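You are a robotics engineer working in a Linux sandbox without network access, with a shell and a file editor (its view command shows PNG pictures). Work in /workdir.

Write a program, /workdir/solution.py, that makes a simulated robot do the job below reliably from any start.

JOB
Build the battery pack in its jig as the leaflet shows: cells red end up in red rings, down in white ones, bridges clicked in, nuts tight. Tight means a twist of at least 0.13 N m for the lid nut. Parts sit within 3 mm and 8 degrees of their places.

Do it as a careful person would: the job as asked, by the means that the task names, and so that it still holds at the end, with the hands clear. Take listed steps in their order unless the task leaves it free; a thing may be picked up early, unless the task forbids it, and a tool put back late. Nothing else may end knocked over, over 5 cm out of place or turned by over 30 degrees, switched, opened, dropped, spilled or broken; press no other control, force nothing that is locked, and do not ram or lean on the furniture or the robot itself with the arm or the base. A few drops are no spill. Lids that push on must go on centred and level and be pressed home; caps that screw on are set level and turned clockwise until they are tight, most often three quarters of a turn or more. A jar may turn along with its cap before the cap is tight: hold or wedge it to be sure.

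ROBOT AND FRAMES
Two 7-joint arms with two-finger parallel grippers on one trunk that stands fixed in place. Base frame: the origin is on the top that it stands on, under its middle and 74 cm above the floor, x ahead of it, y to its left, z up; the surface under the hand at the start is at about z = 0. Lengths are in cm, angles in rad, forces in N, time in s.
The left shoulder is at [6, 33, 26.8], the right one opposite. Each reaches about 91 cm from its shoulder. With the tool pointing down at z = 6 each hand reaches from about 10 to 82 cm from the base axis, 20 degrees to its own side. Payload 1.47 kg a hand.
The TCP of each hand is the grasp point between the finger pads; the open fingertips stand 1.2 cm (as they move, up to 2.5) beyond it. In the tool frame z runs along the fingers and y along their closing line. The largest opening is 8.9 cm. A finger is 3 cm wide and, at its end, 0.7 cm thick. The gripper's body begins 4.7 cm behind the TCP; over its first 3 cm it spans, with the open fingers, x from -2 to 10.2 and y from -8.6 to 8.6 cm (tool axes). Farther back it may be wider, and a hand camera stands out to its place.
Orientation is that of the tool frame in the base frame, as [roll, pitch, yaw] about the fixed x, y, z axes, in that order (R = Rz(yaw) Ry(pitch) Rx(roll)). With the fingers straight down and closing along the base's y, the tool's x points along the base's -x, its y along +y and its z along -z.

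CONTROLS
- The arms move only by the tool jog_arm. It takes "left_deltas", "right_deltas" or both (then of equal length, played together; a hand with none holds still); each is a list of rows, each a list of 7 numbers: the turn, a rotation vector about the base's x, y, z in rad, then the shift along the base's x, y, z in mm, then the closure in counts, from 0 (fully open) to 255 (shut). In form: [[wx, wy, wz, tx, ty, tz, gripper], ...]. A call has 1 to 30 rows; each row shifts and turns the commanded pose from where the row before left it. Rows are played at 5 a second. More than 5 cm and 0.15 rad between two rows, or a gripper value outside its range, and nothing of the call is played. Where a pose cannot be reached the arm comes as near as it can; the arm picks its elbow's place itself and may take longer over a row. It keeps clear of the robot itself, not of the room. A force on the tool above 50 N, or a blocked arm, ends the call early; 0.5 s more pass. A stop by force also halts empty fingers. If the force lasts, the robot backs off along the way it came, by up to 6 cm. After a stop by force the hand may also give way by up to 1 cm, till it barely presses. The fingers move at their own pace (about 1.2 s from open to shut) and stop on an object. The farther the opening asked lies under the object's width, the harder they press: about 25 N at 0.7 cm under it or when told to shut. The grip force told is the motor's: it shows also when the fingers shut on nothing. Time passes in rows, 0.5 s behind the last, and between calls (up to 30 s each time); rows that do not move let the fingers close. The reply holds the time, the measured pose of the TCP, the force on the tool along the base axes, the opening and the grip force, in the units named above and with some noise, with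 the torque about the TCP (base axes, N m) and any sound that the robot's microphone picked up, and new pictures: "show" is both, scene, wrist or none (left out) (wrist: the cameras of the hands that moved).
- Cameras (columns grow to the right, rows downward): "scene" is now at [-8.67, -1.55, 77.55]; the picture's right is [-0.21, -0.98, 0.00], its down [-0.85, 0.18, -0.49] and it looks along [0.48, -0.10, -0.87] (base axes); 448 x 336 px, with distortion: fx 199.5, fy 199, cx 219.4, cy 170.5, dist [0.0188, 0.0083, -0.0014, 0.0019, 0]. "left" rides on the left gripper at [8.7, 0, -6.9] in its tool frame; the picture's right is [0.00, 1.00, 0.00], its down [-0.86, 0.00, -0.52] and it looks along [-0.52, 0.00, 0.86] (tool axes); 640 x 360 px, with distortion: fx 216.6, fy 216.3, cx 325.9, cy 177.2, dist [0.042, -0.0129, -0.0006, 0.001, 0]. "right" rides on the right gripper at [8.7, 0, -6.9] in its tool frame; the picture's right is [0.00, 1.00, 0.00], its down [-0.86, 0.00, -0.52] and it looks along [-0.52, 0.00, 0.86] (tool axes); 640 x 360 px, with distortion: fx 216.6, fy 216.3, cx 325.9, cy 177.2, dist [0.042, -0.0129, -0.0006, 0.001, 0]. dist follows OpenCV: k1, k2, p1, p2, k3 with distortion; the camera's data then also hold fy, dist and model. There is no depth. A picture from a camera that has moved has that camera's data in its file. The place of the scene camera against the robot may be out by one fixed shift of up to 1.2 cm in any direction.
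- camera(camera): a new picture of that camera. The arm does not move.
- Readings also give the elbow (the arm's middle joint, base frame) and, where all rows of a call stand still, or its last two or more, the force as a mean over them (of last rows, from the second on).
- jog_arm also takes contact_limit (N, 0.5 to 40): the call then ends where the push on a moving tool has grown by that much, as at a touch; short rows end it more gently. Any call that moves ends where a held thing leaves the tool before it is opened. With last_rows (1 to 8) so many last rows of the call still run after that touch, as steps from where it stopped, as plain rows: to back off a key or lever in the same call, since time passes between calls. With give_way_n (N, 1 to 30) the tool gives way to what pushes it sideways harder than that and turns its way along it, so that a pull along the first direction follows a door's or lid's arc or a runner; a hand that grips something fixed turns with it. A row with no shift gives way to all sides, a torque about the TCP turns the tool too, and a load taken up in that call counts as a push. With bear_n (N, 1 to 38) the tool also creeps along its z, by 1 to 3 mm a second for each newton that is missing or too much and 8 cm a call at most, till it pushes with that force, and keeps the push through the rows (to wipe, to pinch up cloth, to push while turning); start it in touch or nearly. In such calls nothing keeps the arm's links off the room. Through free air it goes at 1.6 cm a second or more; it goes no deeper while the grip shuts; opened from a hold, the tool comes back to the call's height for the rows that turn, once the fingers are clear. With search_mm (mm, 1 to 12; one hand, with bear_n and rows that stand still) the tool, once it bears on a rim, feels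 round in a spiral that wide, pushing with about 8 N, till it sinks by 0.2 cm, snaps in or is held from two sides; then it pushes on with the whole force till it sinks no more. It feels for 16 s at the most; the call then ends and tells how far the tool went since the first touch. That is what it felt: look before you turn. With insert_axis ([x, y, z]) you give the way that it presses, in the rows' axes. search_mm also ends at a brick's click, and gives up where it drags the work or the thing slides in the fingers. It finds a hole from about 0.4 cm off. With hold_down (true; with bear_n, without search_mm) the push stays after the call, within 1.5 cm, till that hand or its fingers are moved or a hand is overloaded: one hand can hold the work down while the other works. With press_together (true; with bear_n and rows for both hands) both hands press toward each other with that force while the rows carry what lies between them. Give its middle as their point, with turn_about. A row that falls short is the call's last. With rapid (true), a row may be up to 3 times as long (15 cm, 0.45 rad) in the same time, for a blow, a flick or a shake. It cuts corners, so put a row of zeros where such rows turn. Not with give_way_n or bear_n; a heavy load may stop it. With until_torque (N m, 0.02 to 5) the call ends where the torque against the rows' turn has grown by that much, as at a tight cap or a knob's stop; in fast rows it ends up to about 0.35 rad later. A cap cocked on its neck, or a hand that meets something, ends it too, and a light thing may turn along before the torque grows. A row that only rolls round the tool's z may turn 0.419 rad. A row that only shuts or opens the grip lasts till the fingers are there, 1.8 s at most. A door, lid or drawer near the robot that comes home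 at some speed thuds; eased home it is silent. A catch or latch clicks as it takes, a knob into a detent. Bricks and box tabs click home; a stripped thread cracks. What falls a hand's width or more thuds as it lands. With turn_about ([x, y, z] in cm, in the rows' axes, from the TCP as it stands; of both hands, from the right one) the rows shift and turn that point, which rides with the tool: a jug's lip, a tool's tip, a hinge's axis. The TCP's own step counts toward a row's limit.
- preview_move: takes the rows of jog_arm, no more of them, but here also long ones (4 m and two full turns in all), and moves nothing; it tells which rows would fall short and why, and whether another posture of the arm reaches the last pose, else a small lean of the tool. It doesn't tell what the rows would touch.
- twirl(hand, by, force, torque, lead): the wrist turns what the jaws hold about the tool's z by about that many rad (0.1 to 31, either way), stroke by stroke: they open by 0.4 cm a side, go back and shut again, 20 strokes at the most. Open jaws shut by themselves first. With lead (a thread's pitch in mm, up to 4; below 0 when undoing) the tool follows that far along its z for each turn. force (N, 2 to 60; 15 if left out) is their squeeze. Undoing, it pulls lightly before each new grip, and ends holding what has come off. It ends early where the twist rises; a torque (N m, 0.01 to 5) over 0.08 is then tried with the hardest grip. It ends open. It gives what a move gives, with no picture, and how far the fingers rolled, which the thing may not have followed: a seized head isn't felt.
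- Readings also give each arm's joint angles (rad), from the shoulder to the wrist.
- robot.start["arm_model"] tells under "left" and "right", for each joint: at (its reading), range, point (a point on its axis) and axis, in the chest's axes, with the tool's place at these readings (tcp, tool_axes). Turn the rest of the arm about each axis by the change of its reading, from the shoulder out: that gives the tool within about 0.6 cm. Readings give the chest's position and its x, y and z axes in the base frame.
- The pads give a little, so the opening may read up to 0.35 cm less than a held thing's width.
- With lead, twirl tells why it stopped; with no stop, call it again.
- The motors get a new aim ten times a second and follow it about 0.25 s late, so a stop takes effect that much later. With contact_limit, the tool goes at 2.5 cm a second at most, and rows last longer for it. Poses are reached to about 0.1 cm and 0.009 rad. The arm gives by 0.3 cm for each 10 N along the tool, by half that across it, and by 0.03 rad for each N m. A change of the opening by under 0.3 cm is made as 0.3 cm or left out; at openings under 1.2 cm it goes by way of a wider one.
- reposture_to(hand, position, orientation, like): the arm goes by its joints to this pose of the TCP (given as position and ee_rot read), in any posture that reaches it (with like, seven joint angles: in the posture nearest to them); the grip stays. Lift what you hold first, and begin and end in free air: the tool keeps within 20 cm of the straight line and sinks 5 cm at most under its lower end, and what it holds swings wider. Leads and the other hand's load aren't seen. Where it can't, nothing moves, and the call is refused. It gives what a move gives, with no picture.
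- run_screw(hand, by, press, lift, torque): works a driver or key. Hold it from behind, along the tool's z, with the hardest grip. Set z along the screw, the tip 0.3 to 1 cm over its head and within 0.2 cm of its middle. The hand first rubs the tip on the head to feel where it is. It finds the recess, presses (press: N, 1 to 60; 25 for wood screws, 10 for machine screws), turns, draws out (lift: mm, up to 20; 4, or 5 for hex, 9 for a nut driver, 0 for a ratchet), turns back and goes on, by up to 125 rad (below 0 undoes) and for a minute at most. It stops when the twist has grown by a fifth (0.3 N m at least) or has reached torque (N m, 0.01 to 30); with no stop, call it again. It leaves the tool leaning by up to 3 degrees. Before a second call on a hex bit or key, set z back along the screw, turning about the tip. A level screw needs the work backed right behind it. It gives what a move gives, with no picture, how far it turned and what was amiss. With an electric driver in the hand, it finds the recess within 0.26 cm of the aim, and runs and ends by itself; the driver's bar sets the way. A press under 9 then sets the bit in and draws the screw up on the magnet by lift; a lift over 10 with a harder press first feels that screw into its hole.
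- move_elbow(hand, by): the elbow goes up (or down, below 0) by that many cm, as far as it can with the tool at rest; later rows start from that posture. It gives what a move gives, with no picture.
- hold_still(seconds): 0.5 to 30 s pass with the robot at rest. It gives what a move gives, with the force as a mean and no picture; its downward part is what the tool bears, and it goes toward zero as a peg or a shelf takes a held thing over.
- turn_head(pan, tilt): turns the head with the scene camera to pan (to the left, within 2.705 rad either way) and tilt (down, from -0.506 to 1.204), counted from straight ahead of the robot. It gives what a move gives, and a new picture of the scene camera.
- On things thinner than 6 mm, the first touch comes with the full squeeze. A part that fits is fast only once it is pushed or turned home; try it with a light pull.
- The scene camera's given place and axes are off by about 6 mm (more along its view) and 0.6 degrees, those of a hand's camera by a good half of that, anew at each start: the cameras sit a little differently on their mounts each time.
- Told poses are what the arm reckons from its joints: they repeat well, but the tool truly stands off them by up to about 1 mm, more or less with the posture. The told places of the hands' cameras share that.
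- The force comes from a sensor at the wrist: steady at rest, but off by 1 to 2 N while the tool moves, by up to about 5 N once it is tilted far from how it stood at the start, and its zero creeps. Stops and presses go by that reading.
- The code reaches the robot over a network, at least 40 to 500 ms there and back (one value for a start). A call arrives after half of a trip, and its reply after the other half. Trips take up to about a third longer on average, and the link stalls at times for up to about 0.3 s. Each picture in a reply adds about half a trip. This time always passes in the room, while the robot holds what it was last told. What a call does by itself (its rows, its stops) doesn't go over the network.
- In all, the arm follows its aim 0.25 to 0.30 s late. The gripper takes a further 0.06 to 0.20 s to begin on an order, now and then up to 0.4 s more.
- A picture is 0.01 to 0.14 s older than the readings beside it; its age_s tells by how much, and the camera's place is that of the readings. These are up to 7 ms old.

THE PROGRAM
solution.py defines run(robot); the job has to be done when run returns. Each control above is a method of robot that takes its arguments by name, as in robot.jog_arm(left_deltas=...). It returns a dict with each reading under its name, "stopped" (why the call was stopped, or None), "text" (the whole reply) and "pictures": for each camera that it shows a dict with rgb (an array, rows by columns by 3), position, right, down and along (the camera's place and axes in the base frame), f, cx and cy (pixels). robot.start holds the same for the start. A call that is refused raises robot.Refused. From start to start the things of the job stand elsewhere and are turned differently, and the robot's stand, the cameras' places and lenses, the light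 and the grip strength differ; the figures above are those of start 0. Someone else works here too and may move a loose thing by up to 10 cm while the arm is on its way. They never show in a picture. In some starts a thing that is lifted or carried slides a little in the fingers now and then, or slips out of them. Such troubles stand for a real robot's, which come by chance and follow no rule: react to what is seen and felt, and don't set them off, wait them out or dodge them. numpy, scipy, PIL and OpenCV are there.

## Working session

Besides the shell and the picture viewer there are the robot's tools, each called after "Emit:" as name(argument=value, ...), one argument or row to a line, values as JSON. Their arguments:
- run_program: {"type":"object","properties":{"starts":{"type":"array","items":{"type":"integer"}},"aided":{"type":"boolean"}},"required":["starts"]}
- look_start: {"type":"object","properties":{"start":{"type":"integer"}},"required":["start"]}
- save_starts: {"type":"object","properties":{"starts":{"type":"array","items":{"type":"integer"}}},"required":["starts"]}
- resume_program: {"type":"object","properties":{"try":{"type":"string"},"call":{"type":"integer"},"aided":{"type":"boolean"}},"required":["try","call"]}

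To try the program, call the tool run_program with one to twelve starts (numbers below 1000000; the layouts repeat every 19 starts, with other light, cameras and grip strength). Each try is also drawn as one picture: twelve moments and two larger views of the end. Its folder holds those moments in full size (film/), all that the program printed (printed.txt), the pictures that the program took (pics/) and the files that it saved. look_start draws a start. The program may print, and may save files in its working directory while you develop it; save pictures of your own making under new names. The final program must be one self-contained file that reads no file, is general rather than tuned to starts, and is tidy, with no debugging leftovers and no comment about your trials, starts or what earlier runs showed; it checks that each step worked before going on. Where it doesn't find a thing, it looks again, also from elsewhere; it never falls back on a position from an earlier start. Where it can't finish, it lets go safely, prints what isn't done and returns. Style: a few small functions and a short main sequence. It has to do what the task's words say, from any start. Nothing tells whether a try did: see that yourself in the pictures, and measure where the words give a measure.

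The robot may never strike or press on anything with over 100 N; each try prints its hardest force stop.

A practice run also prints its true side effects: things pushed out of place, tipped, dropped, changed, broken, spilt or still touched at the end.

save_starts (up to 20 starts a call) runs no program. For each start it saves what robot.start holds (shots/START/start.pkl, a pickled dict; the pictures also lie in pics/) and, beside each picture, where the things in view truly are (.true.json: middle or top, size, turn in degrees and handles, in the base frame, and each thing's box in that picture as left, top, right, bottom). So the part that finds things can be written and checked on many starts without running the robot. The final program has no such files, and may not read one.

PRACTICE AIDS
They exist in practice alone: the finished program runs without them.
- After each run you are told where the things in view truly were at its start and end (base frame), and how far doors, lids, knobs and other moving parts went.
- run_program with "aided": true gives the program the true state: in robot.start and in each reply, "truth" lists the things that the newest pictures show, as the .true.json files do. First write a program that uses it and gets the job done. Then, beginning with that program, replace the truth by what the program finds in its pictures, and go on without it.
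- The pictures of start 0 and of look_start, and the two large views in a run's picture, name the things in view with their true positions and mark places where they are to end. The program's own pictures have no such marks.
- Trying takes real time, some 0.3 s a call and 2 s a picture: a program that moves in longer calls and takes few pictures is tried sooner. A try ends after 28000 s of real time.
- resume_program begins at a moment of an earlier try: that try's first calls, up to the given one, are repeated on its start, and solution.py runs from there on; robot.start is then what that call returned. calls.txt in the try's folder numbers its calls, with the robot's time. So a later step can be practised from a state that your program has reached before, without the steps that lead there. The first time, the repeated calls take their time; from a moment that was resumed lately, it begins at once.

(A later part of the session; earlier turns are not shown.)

```bash
cd /workdir && cat src/70_planning.py src/80_handling.py src/90_building.py
```

```text
# ---------------------------------------------------------------- choosing grasps

WIDE, NARROW = 1.1, 0.5          # by how much the fingers open round a part to take it, and to let it go

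Move = collections.namedtuple("Move", "cost arm part turn grasp goal")


def crowding(bench, tool, width, play, obstacles):
    """The cost of how near the hand comes to the table and the obstacles: inf where it would touch."""
    tips = np.mgrid[-1.5:1.6:0.5, -1:2:2, 1:2].reshape(3, -1).T * [1, (width + play) / 2 + 0.7, tip_reach(width)]
    points = apply(tool, np.vstack([gripper(width).corners, tips]))
    room = (points[:, 2] - bench.ground(points)).min()
    if room > 0.12:
        points = apply(inv(tool), obstacles)
        points = points[(points[:, 2] < 3.5) & (norm(points[:, :2]) < 12)]
        room = min(room, gripper(round(width + play, 1)).distance(points))
    return 2.5 * np.exp(-room / 0.25) if room > 0.12 else np.inf


def leaning(tools):
    """The cost of each tool pose's lean from straight down."""
    return np.where(tools[:, 2, 2] < -0.25, 4 * (1 + tools[:, 2, 2]), np.inf)


def efforts(bench, arms, tools, width, play, obstacles):
    """For each arm and tool pose, the cost of getting there and the wrist's angle."""
    costs, wrists = np.tile(leaning(tools), (len(arms), 1)), np.zeros((len(arms), len(tools)))
    for index in np.flatnonzero(np.isfinite(costs[0])):
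        costs[:, index] += crowding(bench, tools[index], width, play, obstacles)
    free = np.isfinite(costs[0])
    for row, arm in enumerate(arms if free.any() else ()):
        over = np.array([aloft(bench, arm, tool) for tool in tools[free]])
        strain, wrist = (found.reshape(2, -1) for found in strains(bench, arm, np.vstack([tools[free], over])))
        costs[row, free] += strain.mean(0)
        wrists[row, free] = wrist[0]
    return costs, wrists


def plan(bench, parts, goals, grasps):
    """The easiest move that carries one of the parts to one of the goals by one of the grasps, or None."""
    moves = [Move(np.inf, *[None] * 5)]
    obstacles = {part: bench.obstacles(part) for part in parts}
    for grasp, part in itertools.product(grasps, parts):
        starts, ends = part.frame @ part.kind.turns @ grasp.frame, goals @ grasp.frame
        if grasp.cost + leaning(starts).min() + leaning(ends).min(initial=np.inf) >= moves[-1].cost - 1:
            continue
        takes, before = efforts(bench, bench.arms, starts, grasp.width, WIDE, obstacles[part])
        if np.isfinite(takes).any():
            puts, after = efforts(bench, bench.arms, ends, grasp.width, NARROW, obstacles[part])
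            takes += [[arm.parked] + 0.15 * abs(wrists - arm.joints[0, 6]) for arm, wrists in zip(bench.arms, before)]
            costs = grasp.cost + takes[..., None] + puts[:, None] + 0.2 * abs(before[..., None] - after[:, None])
            side, turn, goal = np.unravel_index(costs.argmin(), costs.shape)
            if costs.min() < moves[-1].cost:
                moves.append(Move(costs.min(), bench.arms[side], part, part.kind.turns[turn], grasp, goals[goal]))
    return moves[-1] if len(moves) > 1 else None


def berths(bench, kind, rest, without=None):
    """Poses at a few free and flat places where a part can be set down, turned every way that there is room for."""
    rest = shift(apply(rest, kind.shape.middle) * [-1, -1, 0]) @ rest
    half_x, half_y, _ = apply(rest, kind.shape.corners).max(0) + 0.6
    ring = outline(0, 0, half_x, half_y, 0.6, 1.5)[0]
    spots = apply(bench.jig, np.mgrid[-33:34:3, -21:10:1.5, 0:1].reshape(3, -1).T)
    turns = np.array(SPINS[::2])
    feet = spots[:, None, None] + np.vstack([ring, ring / 2]) @ turns[:, :3, :3].swapaxes(1, 2)
    heights = bench.ground(feet)
    rooms = cKDTree(bench.obstacles(without)[:, :2]).query(feet[..., :2], distance_upper_bound=7)[0].min(2)
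    fits = (np.ptp(heights, axis=2) == 0) & (heights[..., 0] < 1) & (rooms > 1)
    worth = np.where(fits, np.minimum(rooms, 6), -np.inf).max(1) + 2 * fits.mean(1)
    worth -= 0.12 * norm(spots[:, :2] - [30, 0]) + np.maximum(22 - spots[:, 0], 0)
    found = []
    for _ in range(3):
        best = worth.argmax()
        found += [shift([*spots[best, :2], height]) @ turn @ rest
                  for turn, height in zip(turns[fits[best]], heights[best, fits[best], 0])]
        worth[norm(spots - spots[best]) < 9] = -np.inf
    return np.array(found).reshape(-1, 4, 4)


def meeting(bench, giver, given, taken):
    """The cost and the pose of a part at which two hands can hold it in the air by these two grasps."""
    across = unit(given[:3, 2] - taken[:3, 2])
    down = unit(np.cross(np.cross(across, given[:3, 2] + taken[:3, 2] - 0.01 * given[:3, 0]), across))
    basis = np.array([np.cross(across, down), across, down]) * [[giver.outward], [-giver.outward], [-1]]
    frames = np.array([pose(rot(Z * yaw) @ rot(Y * roll) @ basis, (ahead, 0, 27))
                       for yaw in (0, -0.4, 0.4) for roll in np.arange(-3, 3, 0.5) for ahead in (34, 44)])
    costs, postures = 0, []
    for arm, grasp in ((giver, given), (giver.other, taken)):
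        joints, reached = arm.chain.postures(frames @ grasp)
        costs += np.where(reached, arm.chain.strain(joints, bench.surroundings(arm, arm.other.rest)), np.inf)
        postures.append(arm.chain.balls(joints))
    room = np.minimum(gaps(postures[0][:, :18], postures[1]), gaps(postures[0], postures[1][:, :18]))
    costs[room < MARGIN + 0.5] = np.inf
    return costs.min(), frames[costs.argmin()]


def price(choice):
    return choice[0].cost if choice[0] else np.inf


def plan_handover(bench, part, rest):
    """A move that carries a part into the air, and the grasp by which the other hand can set it down so."""
    kind, obstacles, takes, plans = part.kind, bench.obstacles(part), [], []
    for grasp in kind.grasps:
        costs = efforts(bench, bench.arms, part.frame @ kind.turns @ grasp.frame, grasp.width, WIDE, obstacles)[0]
        takes += [Move(grasp.cost + row.min(), arm, part, kind.turns[row.argmin()], grasp, None)
                  for arm, row in zip(bench.arms, costs) if np.isfinite(row.min())]
    upright = [grasp for grasp in kind.grasps if (rest @ grasp.frame)[2, 2] < -0.99 and grasp.cost < 2.5]
    pairs = itertools.product(takes, upright, kind.turns[::max(1, len(kind.turns) // 8)])
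    for take, grasp, turn in sorted(pairs, key=lambda pair: pair[0].cost + pair[1].cost):
        between = inv(take.grasp.frame) @ turn @ grasp.frame
        points = apply(between, gripper(round(grasp.width + WIDE, 1)).skin(0.6))
        room = gripper(round(take.grasp.width + NARROW, 1)).distance(points)
        if room > 0.35 and len(plans) < 10:
            cost, frame = meeting(bench, take.arm, take.grasp.frame, turn @ grasp.frame)
            if np.isfinite(cost):
                plans.append((take._replace(cost=take.cost + grasp.cost + cost + 1 / room, goal=frame),
                              grasp._replace(frame=turn @ grasp.frame)))
    return min(plans, key=price, default=(None, None))


# ---------------------------------------------------------------- taking and setting down

def backed(tool, distance=1.5):
    return tool @ shift(-Z * distance)


def aim(arm, goal):
    """Brings the tool to a pose nearby as exactly as the arm can."""
    for _ in range(3):
        if not near(arm.tool, goal, 0.07, 0.01):
            check(arm.glide(goal))


def refresh(bench, arm, part):
    """Fits a part anew to the hand's picture, unless it is hidden. Tells whether it still lies about as was thought."""
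    view, kind, old = picture(bench, arm), part.kind, part.frame
    bench.lose(part)
    for seen in part.views:
        seen.scene = bench.bodies()
    sights = apply(old, kind.shape.skin(1.0)) - view.camera[:3, 3]
    if np.mean(view.depth(unit(sights), view.scene) < norm(sights) - 1) < 0.6:
        merit, frame = relocate(bench, part)
        if merit < SURE + 0.05:
            raise Trouble(f"the {kind.name} is not where it was")
        part.frame = frame
    bench.parts.append(bench.lost.pop())
    return near(part.frame, old, 1.2, 0.2)


def grip(arm, kind, frame, width):
    """Shuts the fingers on a part at a pose and makes sure that they hold it."""
    stopped = arm.set_width(0)
    if stopped or abs(arm.width - width) > 0.4:
        arm.set_width(max(width, arm.width) + NARROW)
        raise Trouble(f"the fingers missed the {kind.name}")
    arm.load, arm.sources = Part(kind, inv(arm.tool) @ frame), []


def take(bench, move):
    """Looks closely at the move's part and takes it. Tells whether it did; if not, the move needs a new plan."""
    arm, part, grasp = move.arm, move.part, move.grasp
    park(bench, arm.other)
    arm.aim_width(grasp.width + WIDE)
    travel(bench, arm, raised(backed(part.frame @ move.turn @ grasp.frame), 4.5), show="wrist")
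    if not refresh(bench, arm, part):
        return False
    tool = part.frame @ move.turn @ grasp.frame
    if np.isinf(crowding(bench, raised(tool, 0.05), grasp.width, WIDE - 0.2, bench.obstacles(part))):
        return False
    aim(arm, raised(backed(tool), 4.5))
    bench.lose(part)
    arm.shunned.append(tool)
    check(arm.glide(backed(tool), tool, pace=0.5, contact_limit=6))
    arrive(arm, tool)
    grip(arm, part.kind, part.frame @ move.turn, grasp.width)
    arm.sources.append(arm.held)
    arm.shunned.pop()
    bench.lost.pop()
    check(arm.glide(raised(arm.tool, 2), pace=0.7))
    return True


def inspect(bench, arm):
    """Finds from the hand's picture how its part lies in the fingers, where it may have slid. Gives the view."""
    view, kind, held = picture(bench, arm), arm.load.kind, arm.held
    spread = np.r_[np.maximum((0.07, 0.15, 0.07), 0.4 * abs(arm.tool[2, :3])), 0.01, 0.03, 0.015]
    fits = [fit(kind.shape, [view], raised(held, -slide), spread, (8, 4, 2), arm.tool[:3, :3])
            for slide in (0, 0.7, 1.4, 2.1)]
    frame, support = max(fits, key=lambda result: result[1] - 0.08 * offset(result[0], held)[0])
    if arm.width < 0.6 or support < 0.3:
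        raise Trouble(f"the {kind.name} is not in the hand as it was")
    slide = (apply(held, kind.shape.middle) - apply(frame, kind.shape.middle))[2]
    arm.load.frame = inv(arm.tool) @ raised(frame, slide * (abs(slide) < 0.45))
    view.scene.append((kind.shape, frame))
    return view


def let_go(arm):
    """Opens the fingers a little and draws them off the part."""
    arm.load = None
    check(arm.set_width(arm.width + NARROW))
    check(arm.glide(backed(arm.tool), raised(backed(arm.tool), 5), pace=1.5, show="wrist"))


def set_down(bench, arm, goals):
    """Sets the held part down at the easiest of some poses."""
    kind, grasp = arm.load.kind, inv(arm.load.frame)
    tools = np.array([raised(goal @ grasp, 0.3) for goal in goals]).reshape(-1, 4, 4)
    costs, wrists = efforts(bench, [arm], tools, round(arm.width, 1), NARROW, bench.obstacles())
    costs += 0.2 * abs(wrists - arm.joints[0, 6])
    if np.isinf(costs.min(initial=np.inf)):
        raise Trouble(f"there is no place to set the {kind.name} down")
    tool = tools[costs.argmin()]
    travel(bench, arm, raised(tool, 2.5))
    arm.glide(raised(tool, -0.9), pace=0.2, contact_limit=4)
    bench.parts.append(Part(kind, goals[costs.argmin()]))
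    let_go(arm)


def hand_over(bench, move, grasp):
    """Passes the part that the move's arm holds to the other hand."""
    giver, taker = move.arm, move.arm.other
    travel(bench, giver, move.goal @ move.grasp.frame, show="wrist")
    inspect(bench, giver)
    tool = giver.held @ grasp.frame
    taker.aim_width(grasp.width + WIDE)
    travel(bench, taker, backed(tool, 14))
    check(taker.glide(backed(tool, 3), pace=2))
    aim(taker, backed(tool, 3))
    check(taker.glide(tool, pace=0.4, contact_limit=6))
    grip(taker, giver.load.kind, giver.held, grasp.width)
    giver.load = None
    check(giver.set_width(giver.width + NARROW))
    check(giver.glide(backed(giver.tool, 14), pace=1.5))
    park(bench, giver)


def relay(bench, parts, rest):
    """Moves one of the parts to where it lies free and the right way up, or else at least free."""
    part = min(parts, key=lambda part: angle(part.frame[2, :3], rest[2, :3]))
    kind = part.kind
    move, grasp = plan(bench, [part], berths(bench, kind, rest, part), kind.grasps), None
    if not move or move.cost > 11:
        move, grasp = min((move, None), plan_handover(bench, part, rest), key=price)
    if not move:
        rest = grounded(kind.shape, pose(part.frame[:3, :3]))
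        move = plan(bench, [part], berths(bench, kind, rest, part), kind.grasps)
    if not move:
        bench.lose(part)
        raise Trouble(f"there is no way to take the {kind.name}")
    if take(bench, move):
        if grasp:
            hand_over(bench, move, grasp)
        set_down(bench, move.arm.other if grasp else move.arm, berths(bench, kind, rest))


def recover(bench):
    """After a trouble, sets down what a hand still holds and lifts both hands clear."""
    for arm in sorted(bench.arms, key=lambda arm: arm.load is not None):
        if arm.load:
            arm.call("hold_still", seconds=1.5)
        if arm.load and arm.width > 0.6:
            rest = max(arm.load.kind.rests, key=lambda rest: rest[2, :3] @ arm.held[2, :3])
            set_down(bench, arm, [*berths(bench, arm.load.kind, rest), *arm.sources])
        if arm.load:
            bench.lost.append(Part(arm.load.kind, arm.held))
        arm.load = None
        if not arm.parked:
            check(arm.glide(backed(arm.tool), aloft(bench, arm, backed(arm.tool))))


# ---------------------------------------------------------------- building the pack

TIGHT = 0.17                     # N m, with a margin over the 0.13 that the job asks for
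RUN_ON = 14                      # rad; leaves a nut just short of the lid, which a single tight nut would lever up
NUT_SEATS = [shift([x, 0, 10]) for x in ENDS]


def locate_pack(bench, view):
    """Fits the pack anew to a view, since it has some play in the jig."""
    view.scene = view.scene[2:]
    pack, support = fit(bench.stack, [view], bench.pack, (0.2, 0.2, 0, 0, 0, 0.01), (5, 3, 2))
    if support > 0.4:
        bench.pack = pack


def line_up(bench, arm, seat):
    """Measures the held part and the pack from one picture, and brings the part right over its seat."""
    kind = arm.load.kind
    over = aloft(bench, arm, bench.pack @ seat @ inv(arm.load.frame))
    aside = over[:3, 1] * np.sign(over[:3, 1] @ [-1, 0.1, 0]) * 7 * (kind.shape.radius > 5)
    travel(bench, arm, shift(aside) @ over, show="wrist")
    locate_pack(bench, inspect(bench, arm))
    tool = bench.pack @ seat @ inv(arm.load.frame)
    check(arm.glide(aloft(bench, arm, tool)))
    check(arm.glide(raised(tool, kind.rim + 0.8), contact_limit=10))
    aim(arm, raised(tool, kind.rim + 0.8))


def above_seat(bench, arm, seat):
    middle = arm.load.kind.shape.middle
    return (apply(arm.held, middle) - apply(bench.pack @ seat, middle))[2]


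def lower(bench, arm, seat, force):
    """Lowers the held part until it touches. Gives its height over its seat."""
    stopped = arm.glide(raised(arm.tool, -above_seat(bench, arm, seat) - 0.5), pace=0.2, contact_limit=force)
    if stopped and "force on the tool changed" not in stopped:
        raise Trouble(stopped)
    return above_seat(bench, arm, seat)


def bear(arm, force, steps=(np.zeros(6),) * 6, **options):
    """Presses straight down. Tells whether a search found its hole."""
    stopped = arm.play(steps, bear_n=force, insert_axis=[0, 0, -1], **options) or ""
    if "left the tool" in stopped:
        raise Trouble(stopped)
    return "it sank" in stopped


def lead_in(bench, arm, seat, force=9, height=0.55):
    """Leads the held part to within a height of its seat under a light press, feeling for the way if it catches."""
    for options in ({}, dict(search_mm=5)):
        if lower(bench, arm, seat, 0.7 * force) < height:
            return True
        sank = bear(arm, force, **options)
        if sank or above_seat(bench, arm, seat) < height:
            return True
    return False


def click_home(bench, arm, seat):
    """Brings a bridge's pins into their holes and presses until it snaps."""
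    if not lead_in(bench, arm, seat, height=0.33):
        return False
    for force, options in ((22, {}), (12, dict(search_mm=5)), (28, {})):
        if "snap" not in arm.heard:
            bear(arm, force, **options)
    return True


def load_borne(arm):
    """The downward pull on the hand at rest."""
    arm.call("hold_still", seconds=0.6)
    return -arm.read("mean force")[2]


def twirl(arm, by):
    """Turns the nut between the fingers clockwise. Tells whether it got tight."""
    arm.load = None
    arm.aim_width(NUTS.grasps[0].width + WIDE)
    stopped = arm.call("twirl", hand=arm.side, by=by, lead=0.7, torque=TIGHT)["stopped"] or ""
    if "nothing" in stopped:
        raise Trouble(stopped)
    return "rose to the torque" in stopped


def holds_fast(arm, free):
    """Whether the held part resists a light pull. The pull grows by steps, until it is felt or the part comes away."""
    step, start = np.r_[0, 0, 0, 0.15 * Z], arm.tool
    for _ in range(15):
        check(arm.play([step]))
        if load_borne(arm) > free + 1:
            check(arm.play([-step]))
            return True
        if (arm.tool - start)[2, 3] > 0.9:
            break
    return False


def screw_on(bench, arm, seat):
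    """Starts a nut on its rod under a light press, tries it with a light pull and runs it most of the way down."""
    free = load_borne(arm)
    if lead_in(bench, arm, seat, 4, 0.5):
        room = int((2.9 + arm.outward * arm.joints[0, 6]) / 0.3)
        step = np.r_[arm.tool[:3, 2] * 0.3, 0, 0, 0]
        bear(arm, 4, [-step] * (7 - room) + [step] * 7 + [0 * step], give_way_n=3,
             turn_about=(arm.held - arm.tool)[:3, 3].tolist())
    if not holds_fast(arm, free):
        return False
    twirl(arm, RUN_ON)
    return True


def reach_into(bench, kind, seat, grasp, play):
    """Brings a hand over a part that stands in its seat. Gives the arm and its pose at the grasp."""
    move = plan(bench, [Part(kind, bench.pack @ seat)], bench.pack @ seat @ kind.turns, [grasp])
    if not move:
        raise Trouble(f"the {kind.name} cannot be reached in its seat")
    arm, tool = move.arm, inv(bench.pack) @ move.goal @ grasp.frame
    park(bench, arm.other)
    arm.aim_width(grasp.width + play)
    travel(bench, arm, raised(bench.pack @ tool, 3), show="wrist")
    locate_pack(bench, picture(bench, arm))
    aim(arm, raised(bench.pack @ tool, 2))
    return arm, bench.pack @ tool


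def press_in(bench, seat):
    """Presses on a bridge that seems to stand in its seat. Tells whether it is right down after that."""
    grasp = Grasp(0, pose(DOWN, Z * (BRIDGE.high[2] + tip_reach(0) + 0.3)), 0.0)
    arm, tool = reach_into(bench, BRIDGES, seat, grasp, 0)
    arm.glide(raised(tool, -0.5), pace=0.2, contact_limit=4)
    bear(arm, 28)
    height = (arm.tool - tool)[2, 3] + 0.3
    let_go(arm)
    if height >= 0.15:
        bench.parts.append(Part(BRIDGES, raised(bench.pack @ seat, 0.4)))
    return height < 0.15


def reach_nut(bench, seat, height):
    """Puts open fingers round a nut that stands so high over its seat. Gives the arm."""
    grasp = NUTS.grasps[0]
    arm, tool = reach_into(bench, NUTS, seat, grasp._replace(frame=raised(grasp.frame, height)), WIDE)
    check(arm.glide(tool, pace=0.4, contact_limit=6))
    return arm


def try_nut(bench, seat):
    """Makes sure that a nut which is seen on its rod is on the thread, or else takes it off."""
    arm = reach_nut(bench, seat, 0.5)
    free = load_borne(arm)
    grip(arm, NUTS, raised(bench.pack @ seat, 0.6), NUTS.grasps[0].width)
    if not holds_fast(arm, free):
        raise Trouble("a nut lay loose on its rod")
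    let_go(arm)
    return True


def tighten(bench, seat):
    """Turns a nut that is on its rod until it is tight. Tells whether it got so."""
    arm = reach_nut(bench, seat, 0.15)
    tight = any(twirl(arm, 20) for _ in range(4))
    let_go(arm)
    return tight


def seated(bench, views, kind, seat):
    """Whether the views show a part of the kind in its seat."""
    place = bench.pack @ seat
    frame, support = fit(kind.shape, views, place, (0.15, 0.15, 0.15, 0.02, 0.02, 0.03), (5, 3, 2))
    return support * colouring(kind.shape, views, frame) > SURE and offset(frame, place)[0] < 0.5


def regain(bench, kind, seat):
    """Looks for a part that has gone missing. Tells whether it is in its seat."""
    targets = [part.middle * [1, 1, 0] for part in bench.lost[-1:]] + [(bench.pack @ seat)[:3, 3]]
    views = list(glimpses(bench, itertools.product(targets, [22], (0, np.pi))))
    secure = {BRIDGES: press_in, NUTS: try_nut}.get(kind)
    if seated(bench, views[-2:], kind, seat) and (not secure or secure(bench, seat)):
        return True
    spot(bench, views)
    search(bench, [kind])
    return False


def attempt(bench, kind, seat):
    """Takes one step toward having a part of the kind in its seat. Tells whether it is there."""
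    if bench.missing(kind) and regain(bench, kind, seat):
        return True
    if not bench.loose(kind):
        raise Trouble(f"no {kind.name} was found")
    parts = [part for part in bench.loose(kind) if norm((part.middle - bench.pack[:3, 3])[:2] / [4.2, 7]) < 1]
    parts = parts or bench.loose(kind)
    ready = [part for part in parts if kind is not NUTS or part.frame[2, 2] > 0.998]
    grasps = [grasp for grasp in kind.grasps
              if grasp.cost < (0.1 if kind is NUTS else 3) and (seat @ grasp.frame)[2, 2] < -0.8]
    move = plan(bench, ready, bench.pack @ seat @ kind.turns, grasps)
    if not move or move.cost > 10 and not move.part.laid:
        relay(bench, parts, kind.rests[int(seat[2, 2] < 0)])
        return False
    turned = inv(bench.pack) @ move.goal
    if not take(bench, move):
        return False
    if abs(move.arm.width - move.grasp.width) > 0.13:
        raise Trouble(f"the {kind.name} lies askew in the fingers")
    home = {BRIDGES: click_home, NUTS: screw_on}.get(kind, lead_in)
    for _ in range(3):
        line_up(bench, move.arm, turned)
        move.arm.heard = ""
        if home(bench, move.arm, turned):
            let_go(move.arm)
            if kind is BRIDGES and move.arm.heard.rfind("snap") <= move.arm.heard.rfind("pop"):
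                raise Trouble("a bridge did not click in")
            if not seated(bench, [picture(bench, move.arm)], kind, seat):
                raise Trouble(f"the {kind.name} is not seen in its place")
            return True
    raise Trouble(f"the {kind.name} did not go into its place")


def insist(bench, trials, step, *arguments):
    """Repeats a step until it tells that it is done, clearing the hands after each trouble. Tells whether it did."""
    troubled = False
    for _ in range(trials):
        try:
            if troubled:
                recover(bench)
            troubled = False
            if step(bench, *arguments):
                return True
        except Trouble as trouble:
            troubled = True
            print(f"Trying again: {str(trouble).split(';')[0]}.")
    return False


def seats(colours):
    """Each step of the leaflet: a kind of part and its seat in the pack's frame."""
    cells = [(CELLS, shift([*pocket, 0.4]) @ CELLS.rests[colour != "red"]) for pocket, colour in zip(POCKETS, colours)]
    bridges = [(BRIDGES, shift([x, 0, 6.9]) @ spin(np.pi / 2)) for x, _ in POCKETS[:3]]
    nuts = [(NUTS, seat) for seat in NUT_SEATS]
    return [*cells, (UPPERS, raised(UP, 5.9)), *bridges, (BOARDS, raised(UP, 8.4)), (LIDS, raised(UP, 8.6)), *nuts]


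def build(bench):
    """Goes through the leaflet's steps."""
    for kind, seat in seats(survey(bench)):
        if not insist(bench, 14, attempt, kind, seat):
            raise Trouble(f"the {kind.name} could not be fitted")
        bench.stack = Shape(*bench.stack.solids, *kind.shape.placed(seat))
        bench.built.append(kind)
    for seat in NUT_SEATS[1], NUT_SEATS[0], NUT_SEATS[1]:
        if not insist(bench, 3, tighten, seat):
            raise Trouble("a nut did not get tight")


def withdraw(bench):
    """Sets down whatever is held and takes both hands out of the way."""
    recover(bench)
    for arm in bench.arms:
        park(bench, arm)
    return True


def run(robot):
    bench = Bench(robot)
    try:
        build(bench)
        print("The pack is built.")
    except Trouble as trouble:
        left = [kind.name for kind in KINDS if bench.built.count(kind) < kind.count]
        print(f"Stopped because {trouble}. Not done: {', '.join(left + ['tightening the nuts'])}.")
    insist(bench, 3, withdraw)
```

```bash
cd /workdir && cat src/60_finding.py src/50_bench.py
```

```text
# ---------------------------------------------------------------- finding things

SURE = 0.3                       # the least merit of a fit that counts


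def stencil(solids, yaw):
    """A filter that answers to the outline of some solids from above, at a turn."""
    dims = np.array([solid[1:6] for solid in solids])
    reach = int((norm(abs(dims[:, :2]) + dims[:, 2:4]).max() + 1) / GRAIN)
    spots = np.mgrid[-reach:reach + 1, -reach:reach + 1].transpose(1, 2, 0) * GRAIN @ rot(Z * yaw)[:2, :2]
    beyond = np.min([beyond_outline(spots[..., 0] - x, spots[..., 1] - y, *size) for x, y, *size in dims], 0)
    inside, round_it = beyond < 0, (beyond > 0.3) & (beyond < 1)
    return (inside / inside.sum() - 0.7 * round_it / round_it.sum()).astype("f4")


def guesses(bench, views, kind, count, middle, reach, ceiling=0):
    """Rough poses at which the views show a kind's colours, for each way it can lie on what is under the ceiling."""
    spots = np.mgrid[-reach[0]:reach[0]:GRAIN, -reach[1]:reach[1]:GRAIN, 0:1][..., 0].transpose(1, 2, 0)
    spots += middle
    on_table = (bench.ground(spots) < 2) & (spots[..., 0] > -4)
    overhang = np.ones([int(1.3 * kind.shape.high[0] / GRAIN)] * 2)
    spots[..., 2] = cv2.dilate(np.where(on_table, bench.floor(ceiling)(spots), 0), overhang)
    layers = {colour: [view.unexplained(colour) for view in views] for colour in set(sum(kind.keys, []))}

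    @functools.cache
    def heat(colour, height):
        total = sum(cv2.remap(layer, view.project(spots + Z * height).astype("f4"), None, cv2.INTER_LINEAR)
                    for view, layer in zip(views, layers[colour]))
        return total[..., 0] / (total[..., 1] + 0.3) * on_table

    found = []
    for rest, colours in zip(kind.rests, kind.keys):
        keys = [[solid for solid in kind.shape.placed(rest) if solid[0] == colour] for colour in colours]
        heats = [heat(colour, round(max(high - 0.2, low) if high - low < 2.5 else (low + high) / 2, 1))
                 for (colour, *_, low, high), *_ in keys]
        half_x, half_y = keys[0][0][3:5]
        yaws = np.arange(12 if abs(half_x - half_y) > 0.1 else 1) * np.pi / 12
        scores = np.array([np.mean([cv2.filter2D(layer, -1, stencil(key, yaw)) for key, layer in zip(keys, heats)], 0)
                           for yaw in yaws])
        for _ in range(count):
            turn, row, column = np.unravel_index(scores.argmax(), scores.shape)
            found.append((scores.max(), shift(spots[row, column]) @ spin(yaws[turn]) @ rest))
            scores[:, norm(spots - spots[row, column]) < 0.5 + max(half_x, half_y) * 0.6] = 0
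    return [frame for score, frame in found if score > 0.15]


def find_pack(bench, view):
    """Finds the lower holder by its rings, which are all bright in red light. Tells whether it did."""
    holder = lower_holder(["unknown"] * 6)
    spots = np.mgrid[-4:4.1:0.2, -3:3.1:0.2].transpose(1, 2, 0)
    radii = norm(spots[:, :, None] - POCKETS).min(2)
    pattern = (np.exp(-((radii - 1.12) / 0.25) ** 2) + 0.4 * (radii < 0.45)).astype("f4")
    spots = np.mgrid[-30:30:0.2, -20:20:0.2, RING_TOP:2][..., 0].transpose(1, 2, 0)
    matches = []
    for yaw in np.arange(-0.6, 0.61, 0.1):
        frame = bench.pack @ spin(yaw)
        scores = cv2.matchTemplate(view.colour_at(view.project(apply(frame, spots)))[..., 0], pattern,
                                   cv2.TM_CCOEFF_NORMED)
        row, column = np.unravel_index(scores.argmax(), scores.shape)
        matches.append((scores.max(), frame @ shift(spots[row + 20, column + 15] * [1, 1, 0])))
    score, frame = max(matches, key=lambda match: match[0])
    if score > 0.3:
        bench.jig = bench.pack = fit(holder, [view], frame, (0.3, 0.3, 0, 0, 0, 0.1), (3, 2))[0]
    return score > 0.3


def ring_colours(views, pack):
    """The colour of each pocket's ring."""
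    rings = apply(pack, [circle(24) * 1.12 + [x, y, RING_TOP] for x, y in POCKETS])
    redness = np.median([tone(view.colour_at(view.project(rings)))[..., 0] for view in views], (0, 2))
    return ["red" if value > 0.27 else "white" for value in redness]


def calibrate(bench, arm, views):
    """Finds how the camera sits on the hand, and the pack's exact pose, from views all round. Tells if it did."""
    def place(numbers):
        mount = arm.mount @ pose(rot(numbers[3:6]), numbers[:3])
        return bench.pack @ shift([*numbers[6:8], 0]) @ spin(numbers[8]), [view.told @ mount for view in views]

    for view in views:
        view.scene = []
    for solids, reaches in (((), (10, 5)), (bench.stack.solids, (3, 2, 2))):
        shape = Shape(PLATE_TOP, *solids, ground="mat")
        numbers, support = adjust(shape, views, place, [0.4] * 3 + [0.006] * 3 + [0.5, 0.5, 0.03], reaches)
        bench.jig = bench.pack = place(numbers)[0]
        arm.mount = arm.mount @ pose(rot(numbers[3:6]), numbers[:3])
    return support > 0.5


def best_views(views, shape, frame):
    """Up to three views from different sides that show most of a posed shape, from as near as can be."""
    points, chosen = apply(frame, shape.skin(1.0)), []
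    sights = np.array([view.camera[:3, 3] - frame[:3, 3] for view in views])
    worth = np.array([view.sees(points, 0).mean() for view in views]) / norm(sights)
    while len(chosen) < 3 and worth.max() > 0.005:
        chosen.append(views[worth.argmax()])
        worth[unit(sights) @ unit(sights[worth.argmax()]) > 0.98] = 0
    return chosen


def settled(bench, kind, frame):
    """The pose in which a part comes to rest if it is laid level where it is, the nearest way up."""
    turn, middle = frame[:3, :3], apply(frame, kind.shape.middle)
    ups = [rest[2, :3] for rest in kind.rests] + [unit(turn[2] * [1, 1, 0])] * (kind in (CELLS, NUTS))
    up = turn @ max(ups, key=lambda up: up @ turn[2])
    turn = rot(unit(np.cross(up, Z)) * angle(up, Z)) @ turn
    points = kind.shape.skin(0.2) - kind.shape.middle
    lowest = (points @ turn[2]).min()
    points = points[points @ turn[2] < max(0, lowest + 0.9)]
    floor = bench.floor(middle[2] + lowest + kind.shape.radius * np.sin(angle(up, Z)) + 0.6)
    for step in (0.1, 0.03, 0.01):
        tips = Rotation.from_rotvec(np.vstack([0 * Z, circle(12) * step])).as_matrix()
        for _ in range(8):
            offsets = points @ (tips @ turn).swapaxes(1, 2)
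            heights = (floor(offsets + middle) - offsets[..., 2]).max(1) + 0.3 * step * (np.arange(13) > 0)
            turn, middle[2] = tips[heights.argmin()] @ turn, heights.min()
            if not heights.argmin():
                break
    return pose(turn, middle - turn @ kind.shape.middle)


def underneath(bench, kind, frame):
    """The height of each point of a posed part, and the heights of the floor close round it."""
    points = apply(frame, kind.shape.skin(0.3))
    return points[:, 2:], bench.floor(points[:, 2].min() + 2)(points[:, None] + circle(6) * 0.4)


def uneven(bench, kind, frame):
    """Whether there is a step or a thing under a posed part, so that it may lie at any slant."""
    return np.ptp(underneath(bench, kind, frame)[1]) > 0.1


def supported(bench, kind, frame):
    """The pose moved up or down, if need be, so that the part neither floats nor sinks into what bears it."""
    heights, floors = underneath(bench, kind, frame)
    return raised(frame, np.clip(0, (floors - heights).min(1).max(), (floors - heights).max()))


def is_level(frame):
    return abs(frame[2, 2]) > 0.95


def best(fits):
    return max(fits, key=lambda result: result[0])


def slanted(bench, views, kind, frame, reach):
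    """Fits a part at any slant. Gives a merit, less a little for that freedom, and its pose."""
    frame = fit(kind.shape, views, frame, (0.4, 0.4, 0.4, 0.25, 0.25, 0.2), (reach, reach // 2 + 1))[0]
    frame, support = fit(kind.shape, views, supported(bench, kind, frame), (0.3, 0.3, 0.05, 0.1, 0.1, 0.1), (3, 2))
    return support * colouring(kind.shape, views, frame) - 0.1, frame


def examine(bench, views, kind, frame, reach):
    """Fits a part within reach pixels of a pose, at rest on the table if it may be. Gives a merit and its pose."""
    views, support = best_views(views, kind.shape, frame), 0.0
    for reaches in ((reach, reach // 2 + 1), (2, 2)) * bool(views):
        frame, support = fit(kind.shape, views, settled(bench, kind, frame), (0.6, 0.6, 0, 0, 0, 0.25), reaches)
    merit = support * colouring(kind.shape, views, frame)
    if 0.08 < merit < (0.75 if uneven(bench, kind, frame) else 0.4):
        return best([(merit, frame), slanted(bench, views, kind, frame, reach)])
    return merit, frame


def relocate(bench, part):
    """The merit and the pose of a part in its newest view. Earlier views help to tell a slant."""
    kind, newest = part.kind, [part.views[-1]]
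    merit, frame = examine(bench, newest, kind, part.frame, 8)
    fits = [(merit + 0.05, frame)]
    if merit < 0.75 or not is_level(frame):
        lowest = apply(part.frame, kind.shape.skin(1.0))[:, 2].min()
        starts = guesses(bench, newest, kind, 1, part.middle, (5, 5), lowest + 0.6)
        fits += [examine(bench, newest, kind, start, 8) for start in starts]
    merit, frame = best(fits)
    if merit < (0.85 if uneven(bench, kind, frame) else 0.6) or not (is_level(frame) and is_level(part.frame)):
        views, middle = best_views(part.views, kind.shape, frame), apply(frame, kind.shape.middle)
        tipped = [part.frame, *(nudged(frame, np.r_[0 * Z, tip], middle) for tip in circle(6) * 0.5)]
        fits = [*(examine(bench, views, kind, start, 6) for worth, start in fits if worth > merit / 3),
                *(slanted(bench, views, kind, start, 6) for start in tipped)]
        if best(fits)[0] > merit / 2:
            frame, support = fit(kind.shape, newest, best(fits)[1], (0.3, 0.3, 0, 0, 0, 0.03), (5, 3, 2))
            merit = max(merit, support * colouring(kind.shape, newest, frame))
    return merit, frame


def adopt(bench, views, kind, starts):
    """Adds to the bench the missing parts of a kind that the views show near the given poses; level ones first."""
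    for view in views:
        view.scene = bench.bodies()
    fitted = [examine(bench, views, kind, frame, 6) for frame in starts]
    for merit, frame in sorted(fitted, key=lambda result: -result[0] - 0.1 * is_level(result[1])):
        core = apply(frame, kind.shape.middles[:1])
        apart = all(shape.distance(apply(inv(other), core)) > 0.1 for shape, other in bench.bodies()[1:])
        doubts = sum(norm(part.middle - apply(frame, kind.shape.middle)) < 1.5 for part in bench.lost)
        if bench.missing(kind) and merit > SURE + min(0.1 * doubts, 0.3) and apart:
            bench.parts.append(Part(kind, frame, views))


def spot(bench, views):
    """Adds to the bench all the missing parts that the views show. One that was lost may lie on top of things."""
    if bench.missing(CELLS):
        adopt(bench, views, CELLS, [bench.jig @ shift([*cup, 0]) @ rest for cup in CUPS for rest in CELLS.rests[:2]])
    for kind in KINDS:
        if bench.missing(kind):
            for view in views:
                view.scene = bench.bodies()
            count, middle = bench.missing(kind) + (kind is NUTS), apply(bench.jig, (0, -9, 0))
            adopt(bench, views, kind, [frame for ceiling in ((0, 3, CRUISE) if bench.lost else (0,))
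                                       for frame in guesses(bench, views, kind, count, middle, (28, 50), ceiling)])


def search(bench, kinds):
    """Looks all over the table, until no part of these kinds is missing."""
    places = [(-20, -14, np.pi), (-26, 3, 0), (0, -20, np.pi), (0, 7, 0), (26, 3, 0), (20, -14, np.pi), (-42, -6, 0)]
    sights = ((apply(bench.jig, (x, y, 0)), 30, yaw) for x, y, yaw in places if any(map(bench.missing, kinds)))
    views = []
    for view in glimpses(bench, sights):
        views.append(view)
        spot(bench, views[-3:])
    if any(map(bench.missing, kinds)):
        del bench.lost[:-1]


def survey(bench):
    """Finds the pack, calibrates both hand cameras on it and finds the parts. Gives the rings' colours."""
    for step in ((0, 0, 0), (-14, 0, 0), (14, 0, 0), (0, 10, 0)):
        view = look(bench, bench.arms[1:], apply(bench.jig, step), 40, 0)
        if find_pack(bench, view):
            break
    else:
        raise Trouble("the lower holder was not found")
    bench.stack, views = lower_holder(ring_colours([view], bench.pack)), []
    for arm in bench.arms[::-1]:
        side = arm.outward
        for distance in (27, 33):
            own = [look(bench, [arm], apply(bench.jig, (side * x, y, 0)), distance, side * yaw)
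                   for x, y, yaw in ((-8, 0, 0), (-2, -7, np.pi / 2), (-8, -2, np.pi))]
            if calibrate(bench, arm, own):
                break
        views += own
    colours = ring_colours(views, bench.pack)
    bench.stack = lower_holder(colours)
    spot(bench, views)
    search(bench, KINDS)
    return colours


# ---------------------------------------------------------------- the bench, and moving and looking over it

GRAIN = 0.25                     # of the maps of the table


class Bench:
    """The arms and what is known of the table: the jig, the pack with what is built into it, and what lies loose."""

    def __init__(self, robot):
        readings = dict(robot.start)
        self.arms = left, right = [Arm(robot, side, readings) for side in ("left", "right")]
        left.other, right.other = right, left
        self.jig = self.pack = shift((28, 0, PLATE)) @ spin(-np.pi / 2)     # where to look first
        self.stack = None
        self.built, self.parts = [], []
        self.lost = []           # parts that could not be had where they were thought to be

    def ground(self, points):
        """Height of the table under points, with room kept round the leaflet, the bag, the mast and the walls."""
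        along, ahead, _ = np.moveaxis(apply(inv(self.jig), points), -1, 0)
        height = np.where((abs(along) < 30) & (abs(ahead) < 12), PLATE, 0.0)
        for _, x, y, half_x, half_y, _, _, high in STANDS:
            height = np.where((abs(along - x) < half_x) & (abs(ahead - y) < half_y), PLATE + high, height)
        height = np.where((abs(along) < 33) & (ahead > 16.5), np.minimum((ahead - 14.5) * 1.4, 28), height)
        height = np.where((along > 38) & (abs(ahead - 4) < 14), 13, height)
        height = np.where(norm(points[..., :2]) < 6, 3, height)
        return np.where((along > 63) | (ahead > 38), 40, height)

    def floor(self, ceiling):
        """A function that gives the height of what could bear something at points, if it is under the ceiling."""
        def cells(points):
            return tuple(np.moveaxis(np.clip(points[..., :2] / GRAIN + 300.5, 0, 599).astype(int), -1, 0))

        tops, obstacles = np.zeros((600, 600), "f4"), self.obstacles()
        np.maximum.at(tops, cells(obstacles), obstacles[:, 2])
        for operation in (cv2.MORPH_CLOSE, cv2.MORPH_OPEN):
            tops = cv2.morphologyEx(tops, operation, np.ones((3, 3)))
        tops *= tops < ceiling
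        return lambda points: np.maximum(self.ground(points), tops[cells(points)])

    def surroundings(self, arm, others=None):
        """Balls that an arm has to keep off: the mast, the wall to the right and the other arm, as in a posture."""
        balls = arm.other.chain.balls(arm.other.joints if others is None else others)[0]
        balls[:, 3] += MARGIN
        return np.vstack([MAST, [*apply(self.jig, (1059, 0, 30)), 1000], balls])

    def bodies(self, without=None):
        fixed = [(JIG, self.jig), (self.stack, self.pack)] if self.stack else []
        return fixed + [(part.kind.shape, part.frame) for part in self.parts if part is not without]

    def obstacles(self, without=None):
        return np.vstack([apply(frame, shape.skin(0.3)) for shape, frame in self.bodies(without)])

    def lose(self, part):
        self.parts.remove(part)
        self.lost.append(part)

    def loose(self, kind):
        return [part for part in self.parts if part.kind is kind]

    def missing(self, kind):
        return kind.count - self.built.count(kind) - len(self.loose(kind))


def check(stopped):
    if stopped:
        raise Trouble(stopped)


def arrive(arm, goal):
    if not near(arm.tool, goal, 0.5, 0.06):
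        raise Trouble("the arm fell short of a pose")


def aloft(bench, arm, frame, extra=0.0):
    """The pose raised until the hand and its load clear everything on the table."""
    points = apply(frame, arm.hull())
    return raised(frame, max((np.maximum(bench.ground(points) + 3, CRUISE) + extra - points[:, 2]).max(), 0))


def route(bench, arm, goal):
    """Poses up, across and over the goal."""
    start, end = aloft(bench, arm, arm.tool), aloft(bench, arm, goal)
    (first, last), reached = arm.chain.postures(np.array([start, end]))
    if not reached[1]:
        raise Trouble("a pose is out of reach")
    first[6] += 2 * np.pi * round((arm.joints[0, 6] - first[6]) / (2 * np.pi))
    between = arm.chain.tools(np.linspace(first, last, int(abs(last - first).max() / 0.28) + 2))[1:-1]
    between[:, 0, 3] = np.minimum(between[:, 0, 3], bench.jig[0, 3] + 16)
    return [start, *(aloft(bench, arm, frame) for frame in between), end]


def follow(bench, arm, joints, frames):
    """The postures in which the arm passes through poses, and their strains: inf from where it runs into trouble."""
    postures = [joints]
    for frame in frames:
        postures.append(arm.chain.solve(frame[None], postures[-1], 4)[0])
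    postures = np.vstack(postures[1:])
    costs = arm.chain.strain(postures, bench.surroundings(arm))
    costs[np.logical_and.accumulate(np.isinf(costs))] = 20
    return postures, np.where(np.logical_or.accumulate(np.isinf(costs)), np.inf, costs)


def travel(bench, arm, goal, **options):
    """Takes the tool up, over everything and down to the goal. If need be, the arm changes posture in the open."""
    arm.shunned.append(goal)
    frames = route(bench, arm, goal)
    out = follow(bench, arm, arm.joints, [*frames, goal])[1]
    postures, back = follow(bench, arm, arm.chain.postures(goal[None])[0], [goal, *frames[::-1]])
    if out[-1] > min(back[0] + 2, 19):
        detour = 0.2 * np.arange(len(frames))
        leave, enter = (out[:-1] + detour).argmin(), 1 + (back[1:] + detour).argmin()
        check(arm.glide(frames[0], *frames[:leave], aloft(bench, arm, frames[leave], 5)))
        frames = frames[-enter:]
        check(arm.reposture(aloft(bench, arm, frames[0], 5), postures[enter]))
    check(arm.glide(frames[0], *frames, frames[-1], goal, **options))
    if not near(arm.tool, goal, 0.5, 0.06):
        check(arm.glide(goal, **options))
    arrive(arm, goal)
    arm.shunned.pop()


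def park(bench, arm):
    if not arm.parked:
        rest = arm.rest
        travel(bench, arm, arm.chain.tools(rest)[0])
        if abs(arm.joints - rest)[0, 0] > 0.25:
            check(arm.reposture(arm.tool, rest[0]))
        arm.parked = True


def strains(bench, arm, tools):
    """How awkward it is for the arm to reach each tool pose with the other one parked, and the wrist's angles."""
    joints, reached = arm.chain.postures(tools)
    costs = arm.chain.strain(joints, bench.surroundings(arm, arm.other.rest))
    apart = ((tools - np.reshape(arm.shunned, (-1, 1, 4, 4))) ** 2).sum(2) * [2, 2, 2, 0.01]
    costs = costs * (1 + np.exp(-apart[..., 3]).sum(0)) + 3 * np.exp(-apart.sum(2)).sum(0)
    return np.where(reached, costs, np.inf), joints[:, 6]


def vantage(bench, arm, target, distance, yaw):
    """The cost of an easy tool pose that views the target from about that distance and side, and the pose."""
    choices = list(itertools.product((0, -0.4, 0.4, -0.8, 0.8, -1.6, 1.6), (0.15, -0.1, 0.4, -0.35, 0.6)))
    frames = []
    for swing, tilt in choices:
        turn = rot(Z * (yaw + swing)) @ DOWN @ rot(Y * tilt)
        frames.append(aloft(bench, arm, pose(turn, target - turn @ (EYE + distance * GAZE))))
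    costs = strains(bench, arm, np.array(frames))[0] + abs(np.array(choices) - [0, 0.15]) @ [4, 4]
    return costs.min(), frames[costs.argmin()]


def picture(bench, arm):
    """The view of the arm's camera, from the last reply if that has one."""
    pictures = arm.readings["pictures"]
    if arm.side not in pictures:
        pictures = arm.call("camera", camera=arm.side)["pictures"]
    view = View(pictures[arm.side], arm.mount, arm.grey)
    view.hand = [(arm.hand, arm.tool)]
    view.scene = bench.bodies()
    view.balance(apply(bench.jig, np.mgrid[-29:30, -11:12, 0:1].reshape(3, -1).T))
    arm.grey = view.grey
    for part in bench.parts:
        part.views.append(view)
    return view


def look(bench, arms, target, distance, yaw):
    """A view of the target by whichever of the arms gets one more easily."""
    (cost, frame), arm = min(((vantage(bench, arm, target, distance, yaw), arm) for arm in arms),
                             key=lambda choice: choice[0][0] + 3 * choice[1].parked)
    if np.isinf(cost):
        raise Trouble("there is no view of a place")
    park(bench, arm.other)
    arm.aim_width(OPEN)
    travel(bench, arm, frame, show="wrist")
    return picture(bench, arm)


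def glimpses(bench, sights):
    """Views of targets, each from a distance and a side, but for those that cannot be had."""
    for sight in sights:
        with contextlib.suppress(Trouble):
            yield look(bench, bench.arms, *sight)
```

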